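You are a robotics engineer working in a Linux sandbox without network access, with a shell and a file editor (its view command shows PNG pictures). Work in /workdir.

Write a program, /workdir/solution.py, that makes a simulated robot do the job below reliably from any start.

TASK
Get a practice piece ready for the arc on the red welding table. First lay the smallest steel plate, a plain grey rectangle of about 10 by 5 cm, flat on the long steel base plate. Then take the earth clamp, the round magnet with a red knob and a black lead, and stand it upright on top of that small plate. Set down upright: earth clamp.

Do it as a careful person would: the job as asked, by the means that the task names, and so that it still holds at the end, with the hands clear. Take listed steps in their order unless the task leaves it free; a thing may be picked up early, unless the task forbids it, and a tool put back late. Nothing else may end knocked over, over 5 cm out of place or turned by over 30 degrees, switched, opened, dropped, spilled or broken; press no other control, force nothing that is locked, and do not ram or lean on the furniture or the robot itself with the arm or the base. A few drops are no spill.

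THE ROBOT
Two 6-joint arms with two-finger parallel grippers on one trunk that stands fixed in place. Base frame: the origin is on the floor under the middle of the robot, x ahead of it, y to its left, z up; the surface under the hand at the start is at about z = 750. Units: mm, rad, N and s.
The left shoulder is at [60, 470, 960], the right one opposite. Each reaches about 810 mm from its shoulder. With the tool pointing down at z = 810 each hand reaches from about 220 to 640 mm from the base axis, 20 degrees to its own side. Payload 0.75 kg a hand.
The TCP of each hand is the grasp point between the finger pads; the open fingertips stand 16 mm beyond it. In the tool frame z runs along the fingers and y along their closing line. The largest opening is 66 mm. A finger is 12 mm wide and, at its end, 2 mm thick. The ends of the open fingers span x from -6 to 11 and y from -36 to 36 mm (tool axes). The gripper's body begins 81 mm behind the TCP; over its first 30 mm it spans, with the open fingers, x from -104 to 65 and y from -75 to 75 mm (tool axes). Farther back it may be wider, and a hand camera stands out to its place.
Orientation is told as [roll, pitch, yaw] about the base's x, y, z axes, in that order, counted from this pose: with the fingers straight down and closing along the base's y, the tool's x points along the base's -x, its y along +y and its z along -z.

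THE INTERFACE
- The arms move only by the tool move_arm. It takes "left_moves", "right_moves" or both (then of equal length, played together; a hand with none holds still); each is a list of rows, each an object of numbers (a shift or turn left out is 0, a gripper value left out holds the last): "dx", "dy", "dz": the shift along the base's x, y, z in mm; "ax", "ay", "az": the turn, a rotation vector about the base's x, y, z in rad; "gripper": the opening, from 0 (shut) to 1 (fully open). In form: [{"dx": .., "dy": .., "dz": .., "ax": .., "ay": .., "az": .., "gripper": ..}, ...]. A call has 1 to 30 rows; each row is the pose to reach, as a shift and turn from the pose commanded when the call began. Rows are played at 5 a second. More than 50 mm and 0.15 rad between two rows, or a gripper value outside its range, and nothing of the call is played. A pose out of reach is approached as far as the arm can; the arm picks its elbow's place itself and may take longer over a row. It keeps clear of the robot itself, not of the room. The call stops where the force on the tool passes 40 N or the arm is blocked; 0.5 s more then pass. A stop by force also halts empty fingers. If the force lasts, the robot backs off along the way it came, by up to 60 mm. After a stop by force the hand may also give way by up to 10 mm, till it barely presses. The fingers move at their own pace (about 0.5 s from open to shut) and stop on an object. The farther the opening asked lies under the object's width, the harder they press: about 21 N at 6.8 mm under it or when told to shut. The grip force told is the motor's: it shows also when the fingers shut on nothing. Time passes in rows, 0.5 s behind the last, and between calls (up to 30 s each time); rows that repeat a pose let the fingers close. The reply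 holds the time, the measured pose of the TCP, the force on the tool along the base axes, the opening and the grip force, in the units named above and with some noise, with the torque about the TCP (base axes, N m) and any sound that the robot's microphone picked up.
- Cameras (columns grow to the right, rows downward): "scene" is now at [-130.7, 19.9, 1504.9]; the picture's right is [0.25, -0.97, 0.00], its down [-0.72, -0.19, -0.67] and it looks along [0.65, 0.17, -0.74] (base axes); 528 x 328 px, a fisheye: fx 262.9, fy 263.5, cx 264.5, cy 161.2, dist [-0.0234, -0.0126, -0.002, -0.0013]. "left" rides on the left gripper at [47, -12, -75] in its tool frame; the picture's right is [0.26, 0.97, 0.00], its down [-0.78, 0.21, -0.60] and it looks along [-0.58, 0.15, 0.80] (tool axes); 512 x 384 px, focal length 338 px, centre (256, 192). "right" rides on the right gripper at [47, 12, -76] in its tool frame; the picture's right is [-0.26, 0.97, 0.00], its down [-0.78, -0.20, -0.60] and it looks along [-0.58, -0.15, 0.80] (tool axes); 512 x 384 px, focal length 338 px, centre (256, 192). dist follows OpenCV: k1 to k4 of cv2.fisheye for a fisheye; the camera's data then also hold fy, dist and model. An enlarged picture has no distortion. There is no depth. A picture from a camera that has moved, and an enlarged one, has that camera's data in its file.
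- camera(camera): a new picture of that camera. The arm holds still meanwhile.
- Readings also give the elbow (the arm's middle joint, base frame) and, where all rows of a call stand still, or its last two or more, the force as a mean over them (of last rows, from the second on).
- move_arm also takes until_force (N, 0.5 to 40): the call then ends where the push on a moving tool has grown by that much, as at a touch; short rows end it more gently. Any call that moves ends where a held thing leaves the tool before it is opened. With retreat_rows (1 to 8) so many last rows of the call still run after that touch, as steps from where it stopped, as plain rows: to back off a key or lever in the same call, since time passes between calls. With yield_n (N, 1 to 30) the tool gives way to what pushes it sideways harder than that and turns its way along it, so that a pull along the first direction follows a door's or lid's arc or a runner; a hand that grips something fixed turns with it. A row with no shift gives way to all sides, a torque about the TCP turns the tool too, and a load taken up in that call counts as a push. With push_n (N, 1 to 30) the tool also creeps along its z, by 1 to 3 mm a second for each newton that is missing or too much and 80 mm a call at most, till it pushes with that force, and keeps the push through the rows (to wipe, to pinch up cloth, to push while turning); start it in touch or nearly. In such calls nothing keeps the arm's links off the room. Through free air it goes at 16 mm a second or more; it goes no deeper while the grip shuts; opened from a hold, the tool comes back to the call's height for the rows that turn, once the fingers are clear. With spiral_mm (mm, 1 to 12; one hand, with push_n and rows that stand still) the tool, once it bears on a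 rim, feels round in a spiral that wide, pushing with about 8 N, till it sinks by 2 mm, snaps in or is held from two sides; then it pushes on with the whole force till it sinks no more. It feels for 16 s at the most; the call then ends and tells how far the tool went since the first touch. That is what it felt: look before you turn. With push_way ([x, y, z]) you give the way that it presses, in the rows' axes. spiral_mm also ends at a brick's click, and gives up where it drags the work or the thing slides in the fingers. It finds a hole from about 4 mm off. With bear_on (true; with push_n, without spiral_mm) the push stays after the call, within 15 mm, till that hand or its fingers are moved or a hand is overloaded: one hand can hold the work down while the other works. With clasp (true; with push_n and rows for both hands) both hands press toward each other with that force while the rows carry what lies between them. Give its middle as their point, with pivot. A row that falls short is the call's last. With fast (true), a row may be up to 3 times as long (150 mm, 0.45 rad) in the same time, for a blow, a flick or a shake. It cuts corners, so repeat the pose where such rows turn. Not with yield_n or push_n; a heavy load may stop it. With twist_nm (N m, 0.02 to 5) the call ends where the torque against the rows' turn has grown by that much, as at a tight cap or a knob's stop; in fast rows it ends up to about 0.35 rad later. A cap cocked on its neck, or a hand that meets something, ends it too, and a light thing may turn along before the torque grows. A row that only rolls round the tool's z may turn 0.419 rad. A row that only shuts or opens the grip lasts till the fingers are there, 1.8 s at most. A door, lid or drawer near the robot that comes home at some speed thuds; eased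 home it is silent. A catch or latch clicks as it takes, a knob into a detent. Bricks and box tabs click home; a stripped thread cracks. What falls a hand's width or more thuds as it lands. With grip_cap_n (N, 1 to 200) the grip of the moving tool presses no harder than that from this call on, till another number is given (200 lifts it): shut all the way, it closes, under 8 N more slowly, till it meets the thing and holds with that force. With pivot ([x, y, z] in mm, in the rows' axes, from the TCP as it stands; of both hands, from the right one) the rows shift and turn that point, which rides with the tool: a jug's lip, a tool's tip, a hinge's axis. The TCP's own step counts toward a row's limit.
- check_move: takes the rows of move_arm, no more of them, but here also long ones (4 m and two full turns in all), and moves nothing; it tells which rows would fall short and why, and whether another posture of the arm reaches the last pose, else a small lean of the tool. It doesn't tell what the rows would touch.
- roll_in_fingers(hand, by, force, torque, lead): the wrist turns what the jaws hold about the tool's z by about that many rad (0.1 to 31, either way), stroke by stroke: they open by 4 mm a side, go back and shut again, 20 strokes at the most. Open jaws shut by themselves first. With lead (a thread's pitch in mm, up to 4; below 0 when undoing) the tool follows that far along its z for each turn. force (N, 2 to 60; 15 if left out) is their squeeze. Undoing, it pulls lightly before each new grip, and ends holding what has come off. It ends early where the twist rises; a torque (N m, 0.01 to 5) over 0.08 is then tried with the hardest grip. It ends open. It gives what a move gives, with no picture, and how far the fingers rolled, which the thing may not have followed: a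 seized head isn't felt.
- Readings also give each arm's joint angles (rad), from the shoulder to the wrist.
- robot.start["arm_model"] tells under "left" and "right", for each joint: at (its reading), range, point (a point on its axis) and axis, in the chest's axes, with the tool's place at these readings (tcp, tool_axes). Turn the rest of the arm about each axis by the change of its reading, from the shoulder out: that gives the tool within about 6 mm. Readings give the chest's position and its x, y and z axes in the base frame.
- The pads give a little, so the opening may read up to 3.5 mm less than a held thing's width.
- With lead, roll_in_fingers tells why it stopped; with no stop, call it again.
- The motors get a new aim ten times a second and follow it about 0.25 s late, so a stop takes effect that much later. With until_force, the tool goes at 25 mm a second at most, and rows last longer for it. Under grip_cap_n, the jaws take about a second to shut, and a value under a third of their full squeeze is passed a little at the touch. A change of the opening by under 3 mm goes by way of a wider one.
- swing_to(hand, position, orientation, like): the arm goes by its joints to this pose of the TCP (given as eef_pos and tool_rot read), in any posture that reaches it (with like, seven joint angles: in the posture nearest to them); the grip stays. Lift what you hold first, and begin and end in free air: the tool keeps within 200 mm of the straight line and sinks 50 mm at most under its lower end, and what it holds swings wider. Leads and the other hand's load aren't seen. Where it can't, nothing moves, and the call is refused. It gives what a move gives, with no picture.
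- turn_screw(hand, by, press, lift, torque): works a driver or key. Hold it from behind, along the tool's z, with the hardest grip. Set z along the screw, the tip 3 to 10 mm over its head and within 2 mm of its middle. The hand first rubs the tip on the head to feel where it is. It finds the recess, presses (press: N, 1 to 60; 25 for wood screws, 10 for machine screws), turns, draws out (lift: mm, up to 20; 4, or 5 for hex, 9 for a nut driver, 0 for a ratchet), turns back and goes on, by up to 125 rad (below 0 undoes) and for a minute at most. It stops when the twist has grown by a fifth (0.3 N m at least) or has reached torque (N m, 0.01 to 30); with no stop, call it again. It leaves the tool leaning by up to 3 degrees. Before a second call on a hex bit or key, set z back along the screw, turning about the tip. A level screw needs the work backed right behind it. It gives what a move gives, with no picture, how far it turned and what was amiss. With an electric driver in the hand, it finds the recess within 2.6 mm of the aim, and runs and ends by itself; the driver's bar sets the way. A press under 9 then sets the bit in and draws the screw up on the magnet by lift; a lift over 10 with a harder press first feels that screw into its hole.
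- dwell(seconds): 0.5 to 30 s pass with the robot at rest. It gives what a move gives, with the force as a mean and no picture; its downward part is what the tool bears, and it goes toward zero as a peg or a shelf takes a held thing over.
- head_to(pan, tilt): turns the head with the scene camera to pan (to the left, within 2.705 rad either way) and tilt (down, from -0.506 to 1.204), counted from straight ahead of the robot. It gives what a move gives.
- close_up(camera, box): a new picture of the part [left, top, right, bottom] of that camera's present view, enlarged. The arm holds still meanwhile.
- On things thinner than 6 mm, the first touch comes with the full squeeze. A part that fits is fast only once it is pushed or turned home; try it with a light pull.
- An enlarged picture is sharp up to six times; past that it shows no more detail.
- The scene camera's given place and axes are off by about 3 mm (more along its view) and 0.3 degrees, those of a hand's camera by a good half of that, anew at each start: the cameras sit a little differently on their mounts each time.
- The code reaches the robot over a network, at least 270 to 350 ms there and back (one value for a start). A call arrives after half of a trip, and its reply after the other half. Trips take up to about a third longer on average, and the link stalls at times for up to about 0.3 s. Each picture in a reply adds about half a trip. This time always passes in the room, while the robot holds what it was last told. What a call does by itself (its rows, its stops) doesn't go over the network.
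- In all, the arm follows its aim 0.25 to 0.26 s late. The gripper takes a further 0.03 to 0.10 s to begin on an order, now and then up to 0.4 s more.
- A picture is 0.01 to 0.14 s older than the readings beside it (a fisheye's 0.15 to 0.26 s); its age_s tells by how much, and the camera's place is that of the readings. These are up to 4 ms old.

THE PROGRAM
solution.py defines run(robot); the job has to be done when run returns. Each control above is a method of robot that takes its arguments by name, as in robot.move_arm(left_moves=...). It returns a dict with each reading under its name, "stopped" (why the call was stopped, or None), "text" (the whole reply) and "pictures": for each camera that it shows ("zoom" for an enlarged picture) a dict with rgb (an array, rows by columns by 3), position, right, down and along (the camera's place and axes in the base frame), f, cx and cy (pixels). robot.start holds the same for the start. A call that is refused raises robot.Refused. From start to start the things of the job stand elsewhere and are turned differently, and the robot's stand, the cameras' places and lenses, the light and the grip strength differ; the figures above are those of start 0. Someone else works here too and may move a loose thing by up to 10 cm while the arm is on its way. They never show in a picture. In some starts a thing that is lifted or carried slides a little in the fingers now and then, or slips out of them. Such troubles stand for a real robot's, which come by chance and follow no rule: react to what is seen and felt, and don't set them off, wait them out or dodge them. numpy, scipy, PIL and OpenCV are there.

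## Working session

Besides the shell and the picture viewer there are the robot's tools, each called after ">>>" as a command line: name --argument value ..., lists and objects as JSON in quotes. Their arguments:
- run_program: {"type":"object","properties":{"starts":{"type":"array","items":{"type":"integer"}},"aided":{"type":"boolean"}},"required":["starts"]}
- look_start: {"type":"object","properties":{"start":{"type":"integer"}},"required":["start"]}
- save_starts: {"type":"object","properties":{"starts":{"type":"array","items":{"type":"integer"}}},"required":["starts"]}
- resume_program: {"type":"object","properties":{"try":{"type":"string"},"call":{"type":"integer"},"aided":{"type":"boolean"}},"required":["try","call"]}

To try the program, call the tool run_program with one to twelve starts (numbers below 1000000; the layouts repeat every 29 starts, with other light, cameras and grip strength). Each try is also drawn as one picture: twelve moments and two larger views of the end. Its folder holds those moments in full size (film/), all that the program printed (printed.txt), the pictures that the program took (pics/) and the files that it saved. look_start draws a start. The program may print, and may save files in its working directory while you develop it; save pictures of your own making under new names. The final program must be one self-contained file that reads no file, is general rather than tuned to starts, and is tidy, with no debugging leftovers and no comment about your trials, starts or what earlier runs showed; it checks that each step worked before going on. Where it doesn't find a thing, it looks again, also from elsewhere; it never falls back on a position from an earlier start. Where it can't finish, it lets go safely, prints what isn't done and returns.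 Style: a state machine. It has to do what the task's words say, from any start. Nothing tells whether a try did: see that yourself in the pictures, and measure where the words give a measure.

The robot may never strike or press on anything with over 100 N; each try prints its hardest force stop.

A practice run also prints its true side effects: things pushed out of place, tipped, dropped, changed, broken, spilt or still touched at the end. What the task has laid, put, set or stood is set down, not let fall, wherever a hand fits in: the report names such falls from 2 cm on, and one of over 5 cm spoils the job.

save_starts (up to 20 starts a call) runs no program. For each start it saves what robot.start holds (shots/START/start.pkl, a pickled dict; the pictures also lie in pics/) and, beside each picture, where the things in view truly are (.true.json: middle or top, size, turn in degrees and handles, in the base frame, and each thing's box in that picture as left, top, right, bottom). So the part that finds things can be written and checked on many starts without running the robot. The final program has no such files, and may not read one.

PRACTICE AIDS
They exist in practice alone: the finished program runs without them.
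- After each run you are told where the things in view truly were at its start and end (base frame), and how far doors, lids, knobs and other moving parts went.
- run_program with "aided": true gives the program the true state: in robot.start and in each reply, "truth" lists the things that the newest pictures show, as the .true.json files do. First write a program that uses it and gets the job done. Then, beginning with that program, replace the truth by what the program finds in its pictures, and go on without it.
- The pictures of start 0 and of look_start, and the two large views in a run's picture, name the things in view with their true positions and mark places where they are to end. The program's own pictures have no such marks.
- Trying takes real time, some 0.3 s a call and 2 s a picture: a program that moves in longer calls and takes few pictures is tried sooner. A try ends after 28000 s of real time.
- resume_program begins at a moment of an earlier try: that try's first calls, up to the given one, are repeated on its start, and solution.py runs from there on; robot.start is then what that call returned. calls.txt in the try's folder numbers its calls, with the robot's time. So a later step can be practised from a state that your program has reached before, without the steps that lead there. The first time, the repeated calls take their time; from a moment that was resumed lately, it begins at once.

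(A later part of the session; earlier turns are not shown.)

View /tmp/m.png

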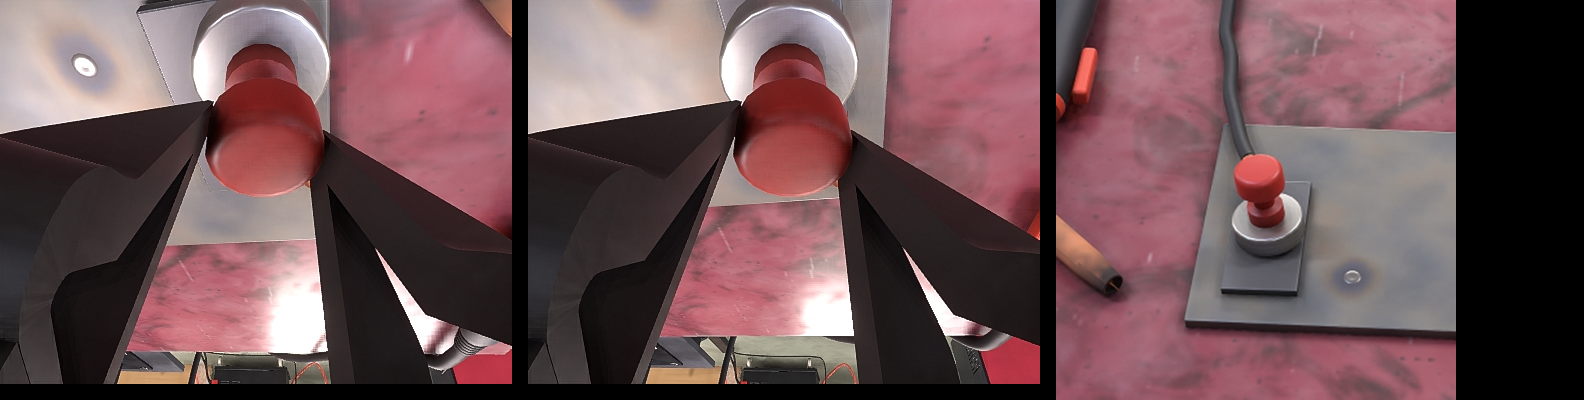

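```bash
cd /workdir; wc -l dev/p*.py solution.py; cat dev/p4_job.py
```

```text
   415 dev/p1_see.py
   125 dev/p2_map.py
   285 dev/p3_arm.py
   396 dev/p4_job.py
     7 dev/pics.py
    46 dev/proto.py
    26 dev/proto2.py
  1253 solution.py
  2553 total


# ---------------------------------------------------------------- planning

PITCHES = np.array([0.0, -0.1, -0.2, -0.3, -0.4, -0.5, -0.6, 0.15, 0.3])
LEAD_TURN = 0.38     # the clamp is turned this much toward its lead's slack


@dataclass
class Plan:
    """Which arm grips a thing in which pose, and in which pose it sets it down on which spot."""
    arm: Arm
    pick: np.ndarray
    place: np.ndarray
    spot: np.ndarray


def crowding(gap):
    return (np.maximum(10 - gap, 0) / 3) ** 2


def pack(points, yaw, pitch):
    return np.stack(np.broadcast_arrays(*np.moveaxis(points, -1, 0), yaw, pitch), -1)


def tips_on(point, yaw, pitch):
    """The pose whose fingertips stand on the level of the point, to both sides of it."""
    lift = 7.5 * abs(np.sin(pitch))[..., None] * UP
    return pack(point - FINGER_TIP * tool_axes(yaw, pitch)[..., 2] + lift, yaw, pitch)


def knob_over(point):
    return point + KNOB_HEIGHT * UP


def clamp_options(arm, table, targets):
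    """Ways to take the clamp to each of the targets: their costs, picks and places."""
    clamp = table.clamp
    yaw, pitch = lattice(np.arange(-1.6, 1.61, 0.2), PITCHES).reshape(-1, 2).T
    picks = pack(clamp.knob, yaw, pitch)
    swing = LEAD_TURN * np.clip((targets[..., 1:2] - clamp.knob[1]) / 50, -1, 1)
    places = pack(knob_over(targets)[..., None, :], yaw + swing, pitch)
    costs = arm.strain(picks) + crowding(table.clearance(placed(OPEN_HAND, picks), ["stand"])) + yaw ** 2
    return costs + arm.strain(places), picks, places


def plan_clamp(arms, table, coupon):
    options = []
    for arm in arms:
        costs, picks, places = clamp_options(arm, table, coupon.top)
        best = costs.argmin()
        options.append((costs[best], Plan(arm, picks[best], places[best], coupon.top)))
    return min(options, key=lambda option: option[0])


def free_spots(arms, table):
    """Places for the small plate on the base plate: their middles, ways and costs."""
    base = table.base
    spots = base.top + lattice(np.arange(-200, 201, 10), np.arange(-60, 61, 10), [0]).reshape(-1, 3) @ base.axes().T
    across = wrap(base.yaw + np.pi / 2, np.pi)
    yaws = np.repeat(across + np.array([0, np.pi / 2, -np.pi / 2]), len(spots))
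    onward = np.min([clamp_options(arm, table, spots + COUPON_SIZE[2] * UP)[0].min(-1) for arm in arms], 0)
    onward += np.linalg.norm(spots - table.clamp.knob, axis=-1) / 60
    spots, costs = np.tile(spots, (3, 1)), np.tile(onward, 3) + 4 * abs(yaws - across)
    face = lattice(np.linspace(-50, 50, 11), np.linspace(-25, 25, 6), [0]).reshape(-1, 3)
    covered = placed(face, pack(spots, yaws, 0.0))
    margin, room = -base.outside(covered).max(-1), table.at(table.to_marks, covered).min(-1)
    costs += crowding(margin - 12) + crowding(room - 4) + 200 * ((margin < 8) | (room < 5))
    order = np.argsort(costs)[:250]
    return spots[order], yaws[order], costs[order]


def plan_coupon(arms, table, coupon):
    spots, spot_yaws, spot_costs = free_spots(arms, table)
    things = ["clutter", "stand", "clamp"] + ["base"] * int(table.base.outside(coupon.top) > 0)
    half_turns, along, aside = lattice([-1, 0, 1], [-12, -6, 0, 6, 12], [-4, 0, 4]).reshape(-1, 3).T
    options = []
    for arm in arms:
        bearing = arm.bearing(coupon.top)
        yaws = bearing + wrap(coupon.yaw - bearing, np.pi) + np.pi * half_turns
        grips = (coupon.top - COUPON_SIZE[2] * UP
                 + along[:, None] * heading(yaws) + aside[:, None] * heading(yaws + np.pi / 2))
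        for pitch in PITCHES[PITCHES > -0.45]:
            picks = tips_on(grips, yaws, pitch)
            pick_costs = (arm.strain(picks) + crowding(table.clearance(placed(OPEN_HAND, picks), things)) - 12 * min(pitch, 0)
                          + 0.5 * (yaws - bearing / 3) ** 2 + (along / 9) ** 2 + abs(aside) / 4)
            pick = pick_costs.argmin()
            places = tips_on(spots + along[pick] * heading(spot_yaws), spot_yaws, pitch)
            place_costs = (spot_costs + arm.strain(places)
                           + crowding(table.clearance(placed(OPEN_HAND, places), ["clutter", "clamp"]) - 10))
            place = place_costs.argmin()
            plan = Plan(arm, picks[pick], places[place], spots[place])
            options.append((pick_costs[pick] + place_costs[place], plan))
    return min(options, key=lambda option: option[0])


def carrying_path(table, start, goal, load, things):
    """Poses from over start to over goal that keep the load low, yet clear of the things."""
    stretch = max(np.linalg.norm((goal - start)[:2]) / 15, abs(goal[3] - start[3]) / 0.12)
    path = np.linspace(start, goal, int(stretch) + 2)
    path[:, 2] = goal[2]
    lifts = np.arange(16, 120, 3.0)
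    tries = path[:, None] + lifts[:, None] * [0, 0, 1, 0, 0]
    clear = table.clearance(placed(load, tries), things) > 8
    path[:, 2] += ndimage.maximum_filter1d(lifts[clear.argmax(-1)], 3)
    path[:2, 2] = np.maximum(path[:2, 2], start[2] + 12)
    return path


# ---------------------------------------------------------------- the job

@dataclass
class Hold:
    """What is in the hand: its width, its outline in the tool frame, and what it must not meet."""
    width: float
    load: np.ndarray
    obstacles: list


class Job:
    """A state machine: each state is a method that does its step and returns the next."""
    STEPS = ("lay the small plate on the base plate", "stand the earth clamp on the small plate")
    HEAD_POSES = ((0.05, 0.9), (0.25, 0.8), (-0.15, 1.0))
    LOOKOUTS = ((300, 300), (300, 100), (300, -100), (300, -300), (470, 250), (470, 0), (470, -250))
    PATIENCE = 14     # how many setbacks the job may take

    def __init__(self, robot):
        self.rig = Rig(robot)
        self.table = self.coupon = self.clamp = self.plan = self.hold = None
        self.held_clamp = None     # the clamp in the tool frame
        self.laid_at = None        # where the hand laid the small plate
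        self.fallbacks = []        # the states to try, in turn, after a setback with a thing in the hand
        self.steps_done = self.setbacks = self.attempts = 0

    def run(self):
        state = self.survey
        while state and self.setbacks < self.PATIENCE + 6:
            note("state", state.__name__)
            try:
                state = state()
            except (Setback, ValueError, cv2.error) as setback:
                print(f"{state.__name__}: {setback}")
                self.setbacks += 1
                state = self.recover
        left = self.STEPS[self.steps_done:]
        print("Not done, or not seen to be done: " + "; ".join(left) if left else "Done.")

    # Looking

    def survey(self):
        """With the arms out of the way, find everything with the head camera."""
        for arm in self.rig.arms:
            arm.park()
        if self.rig.head is None:
            self.rig.aim_head(*self.HEAD_POSES[self.setbacks % len(self.HEAD_POSES)])
        view = self.rig.overview()
        base = find_base(view)
        if base is None:
            self.rig.head = None
            raise Setback("the base plate is not seen")
        self.clamp = self.locate_clamp(view)
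        self.coupon = self.locate_coupon(view, base)
        note("found", base, self.coupon, self.clamp)
        self.table = Table(view, base, self.coupon, self.clamp)
        return self.choose if self.coupon and self.clamp else self.search

    def locate_clamp(self, overview):
        for spot in red_spots(overview, np.r_[AREA.mean(0), TABLE + 62], 520, 4):
            clamp = find_clamp(self.rig.zoom(square(spot - 15 * UP, 70)), spot, 25, depth=25)
            if clamp:
                return clamp
        return None

    def locate_coupon(self, overview, base):
        def uncovered(view):
            return view.without(self.clamp.hull()) if self.clamp else view

        if self.clamp and base.outside(self.clamp.foot()) < 0:
            foot = slid(overview, self.clamp.foot(), base.top[2] + COUPON_SIZE[2])
            coupon = confirm_coupon(uncovered(self.rig.zoom(square(foot, 90))), foot, np.arange(8) * np.pi / 8)
            if coupon:
                return coupon
        places = [] if self.laid_at is None else [self.laid_at]
        centre = np.r_[AREA.mean(0), TABLE + 10]
        places += [slab.top for slab in search_slab(uncovered(overview), COUPON_SIZE, centre, 520, 2.0, plain=True)]
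        for place in places:
            coupon = find_coupon(uncovered(self.rig.zoom(square(place, 90))), base, place, 30)
            if coupon:
                return coupon
        return None

    def search(self):
        """Look over the table with the hands' cameras for what the head camera missed."""
        base = self.table.base
        for x, y in self.LOOKOUTS:
            arm, idle = sorted(self.rig.arms, key=lambda arm: abs(arm.shoulder[1] - y))
            idle.park()
            place = np.array([x, y, TABLE])
            arm.hover(self.table, np.r_[place, 0, 0])
            view = arm.look(self.table)
            self.clamp = self.clamp or find_clamp(view, place + 62 * UP, 130, depth=25)
            self.coupon = self.coupon or find_coupon(view, base, place, 140)
            if self.coupon and self.clamp:
                self.table = Table(self.table.view, base, self.coupon, self.clamp)
                return self.choose
        self.rig.head = None
        self.setbacks += 3
        raise Setback("the small plate is not seen" if self.clamp else "no standing clamp is seen")

    def see_coupon(self, view):
        return confirm_coupon(view, self.coupon.top, self.coupon.yaw + np.array([-0.1, 0, 0.1]))

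    def choose(self):
        """Judge how far the job has come, and choose the next step."""
        coupon, clamp = self.coupon, self.clamp
        foot = slid(self.table.view, clamp.foot(), coupon.top[2])
        note("stands", coupon.local(foot), clamp.foot()[2], np.degrees(clamp.tilt()))
        stood = coupon.outside(foot) < -6 and abs(clamp.foot()[2] - coupon.top[2]) < 16 and clamp.tilt() < 0.2
        in_place = self.laid_at is not None and np.linalg.norm(coupon.top - self.laid_at) < 22
        laid = self.table.base.outside(coupon.corners()).max() < 0 and (in_place or stood)
        self.steps_done = int(laid) + int(laid and stood)
        self.attempts += 1
        if self.steps_done == len(self.STEPS) or self.attempts > self.PATIENCE:
            return None
        return self.reach_clamp if laid else self.reach_coupon

    # The small plate

    def reach_coupon(self):
        """Come down over the small plate, measuring it again on the way."""
        arm = self.adopt(*plan_coupon(self.rig.arms, self.table, self.coupon))
        for back, height, tolerance in ((35, 105, 6.0), (0, 30, 2.5)):
            arm.settle(self.plan.pick + np.r_[height * UP - back * heading(self.plan.pick[3]), 0, 0], 16, tolerance)
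            seen = self.see_coupon(arm.look(self.table))
            turned = wrap(seen.yaw - self.coupon.yaw, np.pi) if seen else np.inf
            if abs(turned) > 0.2:
                raise Setback("the small plate is no longer where it was")
            note("seen coupon", seen.top - self.coupon.top, np.degrees(turned))
            self.plan.pick += np.r_[seen.top - self.coupon.top, turned, 0]
            self.coupon = seen
        return self.grip_coupon

    def grip_coupon(self):
        above = self.plan.arm.touch_down(self.plan.pick)
        if above > 5:
            raise Setback("a finger came down on something")
        self.plan.place[2] += above
        face = lattice(np.linspace(-50, 50, 6), np.linspace(-30, 30, 4), [-COUPON_SIZE[2]]).reshape(-1, 3)
        pos, tool = self.plan.arm.frame()
        load = (self.coupon.top + face @ self.coupon.axes().T - pos) @ tool
        self.close_on(Hold(COUPON_SIZE[1], np.r_[load, OPEN_HAND], ["clutter", "base", "clamp"]))
        self.fallbacks = [self.carry_coupon, self.put_back, self.lower]
        return self.carry_coupon

    def carry_coupon(self):
        self.carry(self.plan.arm.short_of(self.plan.place, 12))
        self.plan.arm.look(self.table, lattice([-65, 65], [-27, 27], [-10, 35]).reshape(-1, 3))
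        return self.lay_coupon

    def lay_coupon(self):
        self.fallbacks = [self.lay_coupon, self.put_back, self.lower]
        if self.plan.arm.touch_down(self.plan.place) > 8:
            raise Setback("the small plate came down on something")
        self.laid_at = self.plan.spot + COUPON_SIZE[2] * UP
        return self.let_go

    # The clamp

    def reach_clamp(self):
        """Bring the open fingers to the knob, measuring it again on the way."""
        arm = self.adopt(*plan_clamp(self.rig.arms, self.table, self.coupon))
        for stand_off, tolerance, depth in (((25, 0, -60), 6.0, 8), ((0, 0, -4), 2.5, 3)):
            arm.settle(self.plan.pick + np.r_[tool_axes(*self.plan.pick[3:]) @ stand_off, 0, 0], 14, tolerance)
            seen = find_clamp(arm.look(self.table), self.clamp.knob, 22, depth)
            if seen is None:
                raise Setback("the clamp is no longer where it was")
            note("seen clamp", seen.knob - self.clamp.knob, seen.axis)
            self.clamp, self.plan.pick[:3] = seen, seen.knob
        return self.grip_clamp

    def grip_clamp(self):
        arm = self.plan.arm
        arm.settle(self.plan.pick, 4)
        pos, tool = arm.frame()
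        self.held_clamp = Clamp((self.clamp.knob - pos) @ tool * [1, 0, 1], self.clamp.axis @ tool)
        self.close_on(Hold(KNOB_WIDTH - 1, self.held_clamp.hull(), ["clutter", "base"]))
        self.fallbacks = [self.carry_clamp, self.put_back, self.lower]
        return self.carry_clamp

    def carry_clamp(self):
        """Carry the clamp most of the way, and right it on the rest, as its lead tips it in the fingers."""
        arm = self.plan.arm
        self.carry(arm.short_of(self.plan.place, 36))
        self.measure_held_clamp()
        arm.move(raised(arm.short_of(self.standing_pose(), 10), 18), step=8)
        return self.aim_clamp

    def aim_clamp(self):
        """Measure the clamp and the small plate once more, just before they meet."""
        arm = self.plan.arm
        self.measure_held_clamp()
        pos, tool = arm.frame()
        view = arm.cover(self.rig.zoom(square(self.coupon.top, 90))).without(pos + self.held_clamp.hull() @ tool.T)
        seen = self.see_coupon(view)
        if seen is None:
            print("aim_clamp: the small plate is no longer where it was")
            return self.put_back
        note("coupon under clamp", seen.top - self.coupon.top)
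        self.coupon = seen
        return self.stand_clamp

    def stand_clamp(self):
        self.fallbacks = [self.lower]
        self.plan.arm.touch_down(self.standing_pose())
        return self.let_go

    def measure_held_clamp(self):
        arm, held = self.plan.arm, self.held_clamp
        view = arm.look(self.table, held.hull())
        pos, tool = arm.frame()
        guess = Clamp(pos + tool @ held.knob, tool @ held.axis)
        score, clamp = max((fit_clamp(view, guess, shift, shift, shift / 25) for shift in (0.7, 2.0, 4.0)),
                           key=lambda fit: fit[0])
        if score < 0.35:
            raise Setback("the clamp is not seen in the hand")
        self.held_clamp = Clamp((clamp.knob - pos) @ tool, clamp.axis @ tool)
        note("held", score, self.held_clamp.knob, self.held_clamp.axis, clamp.foot())

    def standing_pose(self):
        """The pose that has the held clamp on the small plate's middle, as upright as the arm allows."""
        held, planned = self.held_clamp, self.plan.place
        pitch = planned[4] + np.linspace(-0.4, 0.4, 81)
        tools = tool_axes(planned[3], pitch)
        poses = pack(self.coupon.top - tools @ held.foot(), planned[3], pitch)
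        tilt = np.arccos(np.clip((tools @ held.axis)[:, 2], -1, 1))
        return poses[(self.plan.arm.strain(poses) + (tilt / 0.02) ** 2).argmin()]

    # Steps that both things share

    def adopt(self, cost, plan):
        """Take up a plan, and bring its arm high over the pick."""
        note("plan", cost, plan.arm.side, plan.pick, plan.place)
        if cost > 200:
            raise Setback("no way was found to take the thing to its place")
        self.plan = plan
        for arm in self.rig.arms:
            if arm is not plan.arm:
                arm.park()
        plan.arm.hover(self.table, plan.pick)
        return plan.arm

    def close_on(self, hold):
        self.plan.arm.grip(0.0)
        if not self.plan.arm.holds(hold.width):
            raise Setback("the fingers missed")
        self.hold = hold

    def carry(self, goal):
        arm = self.plan.arm
        path = carrying_path(self.table, arm.pose(), goal, self.hold.load, self.hold.obstacles)
        note("path", path[:, 2] - goal[2])
        arm.settle(path[0], 5, 5.0)
        for part in np.array_split(path[1:], max(len(path) // 5, 1)):
            if not arm.holds(self.hold.width):
                raise Setback("what was held has slipped")
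            arm.move(*part, step=16)

    def let_go(self):
        if self.plan:
            self.plan.arm.grip(1.0)
            self.hold, self.fallbacks = None, []
            self.plan.arm.rise()
            self.plan = None
        return self.survey if self.setbacks < self.PATIENCE else None

    # Recovery

    def recover(self):
        if self.fallbacks and self.plan.arm.holds(self.hold.width):
            return self.fallbacks.pop(0)
        return self.let_go

    def put_back(self):
        self.fallbacks = [self.lower]
        self.carry(self.plan.pick)
        self.plan.arm.touch_down(self.plan.pick)
        return self.let_go

    def lower(self):
        """Set what is held down where it is."""
        self.plan.arm.feel_down(min(self.plan.pick[2], self.plan.place[2]))
        return self.let_go


def run(robot):
    Job(robot).run()
```

```bash
cd /workdir; cat dev/p3_arm.py; cat dev/p2_map.py
```

```text
# ---------------------------------------------------------------- the arms

class Setback(Exception):
    """A step did not work; the job goes on from a new look at the table."""


ARM_LENGTH, HAND_LENGTH = 606.0, 200.0     # shoulder to wrist when stretched, wrist to TCP
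FINGER_TIP = 16.0


def finger_points(opening, sign, margin=0.0):
    """Points on one finger, in the tool frame."""
    tip = lattice([-8, 7], [0, 3], [FINGER_TIP]).reshape(-1, 3)
    root = lattice([-23, 17], [0, 31 + margin], [-55]).reshape(-1, 3)
    return (np.linspace(tip, root, 6).reshape(-1, 3) + [0, opening / 2, 0]) * [1, sign, 1]


HAND_BODY = np.concatenate([lattice(np.linspace(-104, 65, 8), np.linspace(-75, 75, 7), [-81]).reshape(-1, 3),
                            lattice([32, 62], [-26, 0, 26], [-62]).reshape(-1, 3)])
OPEN_HAND = np.concatenate([finger_points(66, 1), finger_points(66, -1), HAND_BODY])


def placed(points, poses):
    """Points of the tool frame in the base frame, for each pose."""
    return poses[..., None, :3] + points @ np.swapaxes(tool_axes(poses[..., 3], poses[..., 4]), -1, -2)


def raised(pose, height):
    return pose + [0, 0, height, 0, 0]


class Arm:
    """One arm.  Its poses are true ones: the readings, corrected by the joints' offsets."""
    JOINTS = [0, 1, 3, 4, 5, 6]
    LAG = np.radians([0, 0.6, 0.4, 0, 0, 0])     # how far friction keeps each joint behind its aim
    TRAVEL_HEIGHT = 930.0

    def __init__(self, rig, side):
        self.rig, self.side = rig, side
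        start = rig.robot.start
        model, chest, axes = start["arm_model"][side], start["chest position"], np.array(start["chest axes"])
        self.home = np.array(model["at"])[self.JOINTS]
        self.pivots = np.array(model["point"])[self.JOINTS] @ axes + chest
        self.shafts = unit(np.array(model["axis"])[self.JOINTS] @ axes)
        self.tcp = np.array(model["tcp"]) @ axes + chest
        self.tool = Rotation.from_matrix((np.array(model["tool_axes"]) @ axes).T).as_matrix()
        self.shoulder = self.pivots[1]
        self.offset = np.zeros(6)
        self.way = np.zeros(6)     # the way each joint last went, from -1 to 1
        self.calibrated = False
        pos, tool = self.read_frame()
        camera = View(start["pictures"][side])
        self.camera_pos, self.camera_axes = (camera.pos - pos) @ tool, tool.T @ camera.axes

    def reading(self, name):
        return self.rig.readings[f"{self.side}_{name}"]

    def read_frame(self):
        lean = Rotation.from_euler("xyz", self.reading("tool_rot")).as_matrix()
        return np.array(self.reading("eef_pos")), lean @ tool_axes(0.0, 0.0)

    def forward(self, angles):
        """The TCP, the tool's axes and the Jacobian (turn, shift) at these joint angles."""
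        spin, shift, shafts, pivots = np.eye(3), np.zeros(3), [], []
        for shaft, pivot, angle in zip(self.shafts, self.pivots, angles - self.home):
            shafts.append(spin @ shaft)
            pivots.append(spin @ pivot + shift)
            step = turn(shafts[-1] * angle)
            spin, shift = step @ spin, step @ (shift - pivots[-1]) + pivots[-1]
        pos = spin @ self.tcp + shift
        return pos, spin @ self.tool, np.r_[np.transpose(shafts), np.cross(shafts, pos - pivots).T]

    def inverse(self, pos, tool, angles):
        scale = np.repeat([200.0, 1.0], 3)
        for _ in range(30):
            here, axes, jacobian = self.forward(angles)
            error = np.r_[turn_vector(tool @ axes.T), pos - here] * scale
            if np.linalg.norm(error) < 0.02:
                break
            jacobian = jacobian * scale[:, None]
            step = np.linalg.solve(jacobian.T @ jacobian + 25 * np.eye(6), jacobian.T @ error)
            angles = angles + np.clip(step, -0.3, 0.3)
        return angles

    def motors(self, pos, tool):
        return self.inverse(pos, tool, np.array(self.reading("joint angles"))[self.JOINTS])

    def frame(self):
        return self.forward(self.motors(*self.read_frame()) + self.offset)[:2]

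    def bearing(self, points):
        return np.arctan2(points[..., 1] - self.shoulder[1], points[..., 0] - self.shoulder[0])

    def short_of(self, pose, distance):
        """The pose drawn toward the shoulder: the hand sags less if its last corrections reach out."""
        return pose - np.r_[distance * heading(self.bearing(pose)), 0, 0]

    def pose(self):
        pos, tool = self.frame()
        yaw = self.bearing(pos) + wrap(np.arctan2(-tool[0, 1], tool[1, 1]) - self.bearing(pos))
        return np.r_[pos, yaw, np.arctan2(-tool[:, 2] @ heading(yaw), -tool[2, 2])]

    def strain(self, poses):
        """How awkward poses are: stretched out, the wrist straight or wound up, the tool leaning."""
        fingers = tool_axes(poses[..., 3], poses[..., 4])[..., 2]
        wrist = poses[..., :3] - HAND_LENGTH * fingers
        reach, bearing = np.linalg.norm(wrist - self.shoulder, axis=-1), self.bearing(wrist)
        slope = np.arcsin((wrist[..., 2] - self.shoulder[2]) / reach) - np.arccos(np.minimum(reach / ARM_LENGTH, 1))
        forearm = np.cos(slope)[..., None] * heading(bearing) + np.sin(slope)[..., None] * UP
        bend = np.arccos(np.clip((forearm * fingers).sum(-1), -1, 1))
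        excess = np.stack([(reach - 535) / 17, (reach - 596) / 0.5, (0.45 - bend) / 0.08, (bend - 1.9) / 0.05,
                           (abs(poses[..., 3] - bearing) - 2.4) / 0.1])
        return (np.maximum(excess, 0) ** 2).sum(0) + 8 * abs(poses[..., 4])

    def play(self, rows):
        stopped = self.rig.call("move_arm", **{f"{self.side}_moves": rows})["stopped"]
        if stopped:
            self.way = np.zeros(6)
            raise Setback(f"the {self.side} arm {stopped}")

    def move(self, *goals, step=32.0):
        """Go through the goals on straight lines, in rows of step mm, aiming ahead of the joints' lag."""
        pos, tool = self.read_frame()
        path, ways = [self.motors(pos, tool) + self.offset], [self.way]
        here = np.r_[self.pose(), np.arcsin(self.frame()[1][2, 1])]
        for goal in goals:
            goal = np.r_[goal, 0.0]
            rows = max(np.linalg.norm((goal - here)[:3]) / step, np.linalg.norm((goal - here)[3:]) / 0.11, 1)
            for *point, yaw, pitch, roll in np.linspace(here, goal, int(np.ceil(rows)) + 1)[1:]:
                axes = turn(heading(yaw) * roll) @ tool_axes(yaw, pitch)
                path.append(self.inverse(np.array(point), axes, path[-1]))
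                ways.append(np.clip(ways[-1] + (path[-1] - path[-2]) / 0.002, -1, 1))
            here = goal
        path, ways = np.array(path[1:] + path[-1:]), np.array(ways + ways[-1:])
        aims = path - self.offset + ((ways[:-1] + ways[1:]) / 2 - ways[0]) * self.LAG
        self.way = ways[-1]
        for part in np.array_split(aims, len(aims) // 30 + 1):
            frames = [self.forward(aim)[:2] for aim in part]
            self.play([dict(zip(("dx", "dy", "dz", "ax", "ay", "az"),
                                np.r_[point - pos, turn_vector(axes @ tool.T)].tolist())) for point, axes in frames])
            pos, tool = frames[-1]

    def settle(self, goal, step=25.0, tolerance=1.5):
        """Move, then make up for what the soft joints fall short by."""
        for _ in range(5):
            pos, tool = self.frame()
            lean = np.linalg.norm(turn_vector(tool @ tool_axes(*goal[3:]).T))
            if max(np.linalg.norm(pos - goal[:3]), 120 * lean) < tolerance:
                return
            self.move(goal, step=step)
            step = min(step, 8.0)
        if np.linalg.norm(self.pose()[:3] - goal[:3]) > 10 + tolerance:
            raise Setback(f"the {self.side} hand does not get to its place")

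    def touch_down(self, pose):
        """Come down on the pose without rising again; how far above it the hand met something."""
        for height in (18, 14, 11, 9, 7):
            above = self.pose()[2] - pose[2]
            if above > max(height - 6, 4):
                self.move(raised(pose, min(height, above - 1)), step=6)
        return self.feel_down(pose[2])

    def feel_down(self, height):
        """Sink in small steps till the hand stays behind; how far above that height it did."""
        stalled = 0
        for _ in range(36):
            before = self.pose()[2]
            self.play([{"dz": -2.5}] * 2)
            above = self.pose()[2] - height
            push = self.reading("force")[2]
            stalled = stalled + 1 if before - self.pose()[2] < 0.7 and push > 2 else 0
            if stalled >= (2 if above < 4.5 else 5) or (stalled and push > 22):
                self.play([{"dz": 2.5 * stalled - 1}] * 2)
                note("touch", above, stalled)
                return above
            if above < -12:
                break
        raise Setback("nothing was felt under the hand")

    def grip(self, opening):
        self.play([{"gripper": opening}] * 4)

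    def holds(self, width):
        return abs(self.reading("gripper_width") - width) < 4

    def cover(self, view):
        """The view without what this hand hides."""
        pos, tool = self.frame()
        for sign in (1, -1):
            view = view.without(pos + finger_points(self.reading("gripper_width"), sign, 5) @ tool.T)
        return view

    def look(self, table, held=None):
        """A hand picture, put where the map says it was taken; this corrects the offsets."""
        picture = View(self.rig.call("camera", camera=self.side)["pictures"][self.side])
        tool = picture.axes @ self.camera_axes.T
        motors = self.motors(picture.pos - tool @ self.camera_pos, tool)

        def place(view):
            pos, tool, _ = self.forward(motors + self.offset)
            return view.placed(pos + tool @ self.camera_pos, tool @ self.camera_axes)

        pos, tool, jacobian = self.forward(motors + self.offset)
        view = self.cover(place(picture))
        ground = view if held is None else view.without(pos + held @ tool.T)
        for lost in (False, True) if self.calibrated and held is None else (not self.calibrated,):
            spread = np.radians(5.0 if lost else 0.8)
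            prior = np.linalg.inv(jacobian @ jacobian.T * spread ** 2 + np.diag(np.repeat([1e-5, 1.0], 3)))
            first_turn = table.search_turn(ground, pos) if lost else np.zeros(3)
            change, likeness = table.register(ground, pos, prior, first_turn)
            note("reg", np.degrees(change[:3]), change[3:], likeness, np.degrees(self.offset))
            if likeness > 0.35:
                self.offset = self.inverse(pos + change[3:], turn(change[:3]) @ tool, motors + self.offset) - motors
                self.calibrated = True
                break
        return place(view)

    def rise(self):
        pose = self.pose()
        if pose[2] < self.TRAVEL_HEIGHT - 40:
            back = -tool_axes(*pose[3:])[:, 2]
            self.move(pose + np.r_[back * (self.TRAVEL_HEIGHT - 10 - pose[2]) / back[2], 0, 0], step=14)

    def hover(self, table, pose):
        """Travel to high over the pose, and on the first visit find out where the hand is."""
        self.rise()
        outward = heading(self.bearing(pose))
        distance = (pose[:3] - self.shoulder) @ outward
        high = np.r_[(pose[:3] - outward * max(distance - 520, 0))[:2], self.TRAVEL_HEIGHT, pose[3], 0]
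        for turned, shift in ((0.5, 0), (0, 50), (1, -40)):
            if self.calibrated:
                break
            self.move(np.r_[high[:3] + [shift, 0, 0], turned * self.bearing(pose), 0])
            self.look(table)
        if not self.calibrated:
            raise Setback(f"the {self.side} hand's pictures don't match the table")
        self.move(high)

    def park(self):
        place = np.array([330.0, self.shoulder[1], 1000.0, 0.0, 0.0])
        if np.linalg.norm(self.pose()[:3] - place[:3]) > 60:
            self.rise()
            self.move(place)


class Rig:
    """The robot with its newest readings, and its head camera."""

    def __init__(self, robot):
        self.robot, self.readings = robot, dict(robot.start)
        self.arms = [Arm(self, side) for side in ("right", "left")]
        self.head, self.head_error = None, (0.0, 0.0)

    def call(self, control, **arguments):
        try:
            reply = getattr(self.robot, control)(**arguments)
        except self.robot.Refused as refusal:
            raise Setback(f"{control} was refused: {refusal}") from refusal
        self.readings.update(reply)
        return reply

    def aim_head(self, pan, tilt):
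        """Turn the head, and true its camera up on the front edge of the robot's own stand."""
        self.call("head_to", pan=pan, tilt=tilt)
        self.call("dwell", seconds=0.5)
        self.head, self.head_error = self.call("camera", camera="scene")["pictures"]["scene"], (0.0, 0.0)
        self.head_error = find_stand(self.overview())

    def overview(self):
        return self.zoom(lattice([215, 800], [-400, 0, 460], [TABLE]).reshape(-1, 3))

    def zoom(self, points):
        """An enlarged head picture that holds the points."""
        head = self.head
        local = (points - head["position"]) @ np.transpose([head["right"], head["down"], head["along"]])
        angle = np.arctan2(np.linalg.norm(local[:, :2], axis=1), local[:, 2])
        angle = angle * np.polyval(np.r_[head["dist"][::-1], 1], angle ** 2)
        pixels = unit(local[:, :2]) * angle[:, None] * [head["f"], head["fy"]] + [head["cx"], head["cy"]]
        box = np.clip([pixels.min(0), pixels.max(0) + 1], 0, head["rgb"].shape[1::-1])
        view = View(self.call("close_up", camera="scene", box=box.astype(int).ravel().tolist())["pictures"]["zoom"])
        ahead, skew = self.head_error
        edge, spin = np.array([STAND_FRONT, 0, 0]), turn(-skew * UP)
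        return view.placed(edge + spin @ (view.pos - edge - [ahead, 0, 0]), spin @ view.axes)


# ---------------------------------------------------------------- the table

def texture(rgb, valid, fine, coarse):
    """Marks of a middling size in brightness and hue, at an even contrast."""
    log = np.log(rgb.astype(np.float32) + 8)
    layers = np.stack([log.mean(-1), 1.5 * (log[..., 0] - log[..., 2])], -1)
    weight = valid.astype(np.float32)[..., None]

    def smooth(image, sigma):
        return blurred(image * weight, sigma) / np.maximum(blurred(weight, sigma), 1e-3)

    band = smooth(layers, fine) - smooth(layers, coarse)
    return weight * band / np.sqrt(smooth((band * band).sum(-1, keepdims=True), 1.5 * coarse) + 0.006 ** 2)


class Table:
    """The head camera's picture of the table, with the plates that lie on it."""
    CELL = 3.0
    CLUTTER = 32.0     # how high anything unknown is taken to stand

    def __init__(self, view, base, coupon, clamp):
        self.view, self.base, self.clamp = view, base, clamp
        self.slabs = [slab for slab in (base, coupon) if slab]
        points = self.grid(*AREA, self.CELL)
        edges = np.linalg.norm(lookup(view.layer(edge_field, 0.3), view.project(points)), axis=-1)
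        busy = (edges > np.where(base.outside(points) < -12, 0.65, 0.75)) & view.shows(points - [6, 0, 0])
        for slab in self.slabs:
            for level in (slab.top[2], slab.top[2] - slab.size[2]):
                busy &= abs(slab.outside(slid(view, points, level))) > 9
        self.to_marks = self.CELL * ndimage.distance_transform_edt(~busy)
        busy = ndimage.binary_fill_holes(ndimage.binary_closing(busy, np.ones((5, 5))))
        labels, _ = ndimage.label(ndimage.binary_opening(busy, np.ones((3, 3))))
        bulky = (labels > 0) & (np.bincount(labels.ravel())[labels] * self.CELL ** 2 > 900)
        self.to_clutter = self.CELL * ndimage.distance_transform_edt(~bulky)

    def grid(self, low, high, step):
        low, high = np.maximum(low, AREA[0]), np.minimum(high, AREA[1])
        points = lattice(np.arange(low[0], high[0], step), np.arange(low[1], high[1], step), [TABLE])[:, :, 0]
        for slab in self.slabs:
            points[slab.outside(points) < 0, 2] = slab.top[2]
        return points

    def at(self, layer, points):
        cells = np.clip((points[..., :2] - AREA[0]) / self.CELL + 0.5, 0, np.array(layer.shape) - 1).astype(int)
        return layer[cells[..., 0], cells[..., 1]]

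    def clearance(self, points, things):
        """The gap between each set of points and the nearest of the named things."""
        height, gap = points[..., 2], np.full(points.shape[:-1], 99.0)
        if "clutter" in things:
            gap = np.minimum(gap, np.maximum(self.at(self.to_clutter, points), height - TABLE - self.CLUTTER))
        if "base" in things:
            gap = np.minimum(gap, np.maximum(self.base.outside(points), height - self.base.top[2]))
        if "stand" in things:
            under, over = STAND_HEIGHTS[0] - height, height - STAND_HEIGHTS[1]
            gap = np.minimum(gap, np.maximum(points[..., 0] - STAND_FRONT, np.maximum(under, over)))
        if "clamp" in things and self.clamp:
            away = points - self.clamp.knob
            gap = np.minimum(gap, np.maximum(np.linalg.norm(away[..., :2], axis=-1) - 24, away[..., 2] - 10))
        return gap.min(-1)

    def seen(self, view, points):
        """The colours of points on the table, and which of them can be trusted."""
        rgb, ray = lookup(view.rgb, view.project(points)), view.pos - points
        valid = view.shows(points) & (np.linalg.norm(ray[..., :2], axis=-1) < 2.6 * ray[..., 2])
        for slab in self.slabs:
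            valid &= (points[..., 2] >= slab.top[2]) | (slab.outside(slid(view, points, slab.top[2])) > 1.5)
        valid &= self.at(self.to_clutter, points) > 0
        return rgb, valid & (rgb.max(-1) > 55) & (rgb.min(-1) < 240)

    def footprint(self, view):
        height = view.pos[2] - TABLE
        middle = view.pos + view.axes[:, 2] * height / max(-view.axes[2, 2], 0.67)
        return middle[:2] - 1.5 * height - 30, middle[:2] + 1.5 * height + 30

    def search_turn(self, view, pivot):
        """The turn about the pivot, up to 11 degrees, that best lays the view on the map."""
        points = self.grid(*self.footprint(view), 2.0)
        known = texture(*self.seen(self.view, points), 2, 6)
        rgb, valid = self.seen(view, points)
        if valid.sum() < 900:
            return np.zeros(3)
        pick = np.linspace(0, valid.sum() - 1, 900).astype(int)
        marks, places = texture(rgb, valid, 2, 6)[valid][pick], points[valid][pick]
        tries = lattice(*[np.linspace(-0.19, 0.19, 21)] * 3).reshape(-1, 3)
        tries = tries[np.linalg.norm(tries, axis=1) < 0.2]
        scores = []
        for turns in np.array_split(turn(tries), 10):
            eyes = (pivot + turns @ (view.pos - pivot))[:, None]
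            rays = (places - view.pos) @ turns.transpose(0, 2, 1)
            hits = eyes + rays * (places[:, 2:] - eyes[..., 2:]) / rays[..., 2:]
            scores.append((lookup(known, (hits - points[0, 0])[..., 1::-1] / 2) * marks).sum((1, 2)))
        return tries[np.concatenate(scores).argmax()]

    def register(self, view, pivot, prior, first_turn):
        """The turn about the pivot and the shift that lay the view on the map, and their likeness."""
        change = np.r_[first_turn, 0, 0, 0]
        for step, fine, coarse, rounds in ((3.0, 1.5, 4.5, 6), (2.0, 1, 4, 5), (1.25, 1, 4, 4)):
            points = self.grid(*self.footprint(view), step)
            map_rgb, map_valid = self.seen(self.view, points)
            for _ in range(rounds):
                spin = turn(change[:3])
                moved = view.placed(pivot + spin @ (view.pos - pivot) + change[3:], spin @ view.axes)
                rgb, valid = self.seen(moved, points)
                valid &= map_valid
                inner = cv2.erode(valid.astype(np.uint8), np.ones((3, 3))) > 0
                if inner.sum() * step ** 2 < 1500:
                    return change, 0.0
                old, new = texture(map_rgb, valid, fine, coarse), texture(rgb, valid, fine, coarse)
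                both, old_power, new_power = (blurred(product.sum(-1), 2 * coarse)[inner]
                                              for product in (old * new, old * old, new * new))
                likeness = both / np.sqrt(old_power * new_power + 1e-6)
                by_x, by_y = (slope[inner] for slope in np.gradient((old + new) / 2, step, axis=(0, 1)))
                ray = points[inner] - moved.pos
                slope = np.stack([by_x, by_y, -(by_x * ray[:, :1] + by_y * ray[:, 1:2]) / ray[:, 2:]], -1)
                lever = (points[inner] - pivot - change[3:])[:, None]
                jacobian = np.concatenate([np.cross(lever, slope), slope], -1).reshape(-1, 6)
                misfit = (new - old)[inner].ravel()
                weight = np.repeat(np.clip(likeness, 0.05, 1) ** 3, 2) / (1 + misfit ** 2) * 0.05 / fine ** 2
                weighted = jacobian.T * weight
                update = np.linalg.solve(weighted @ jacobian + prior, weighted @ misfit - prior @ change)
                change = np.r_[turn_vector(turn(update[:3]) @ spin), change[3:] + update[3:]]
        return change, likeness.mean()
```

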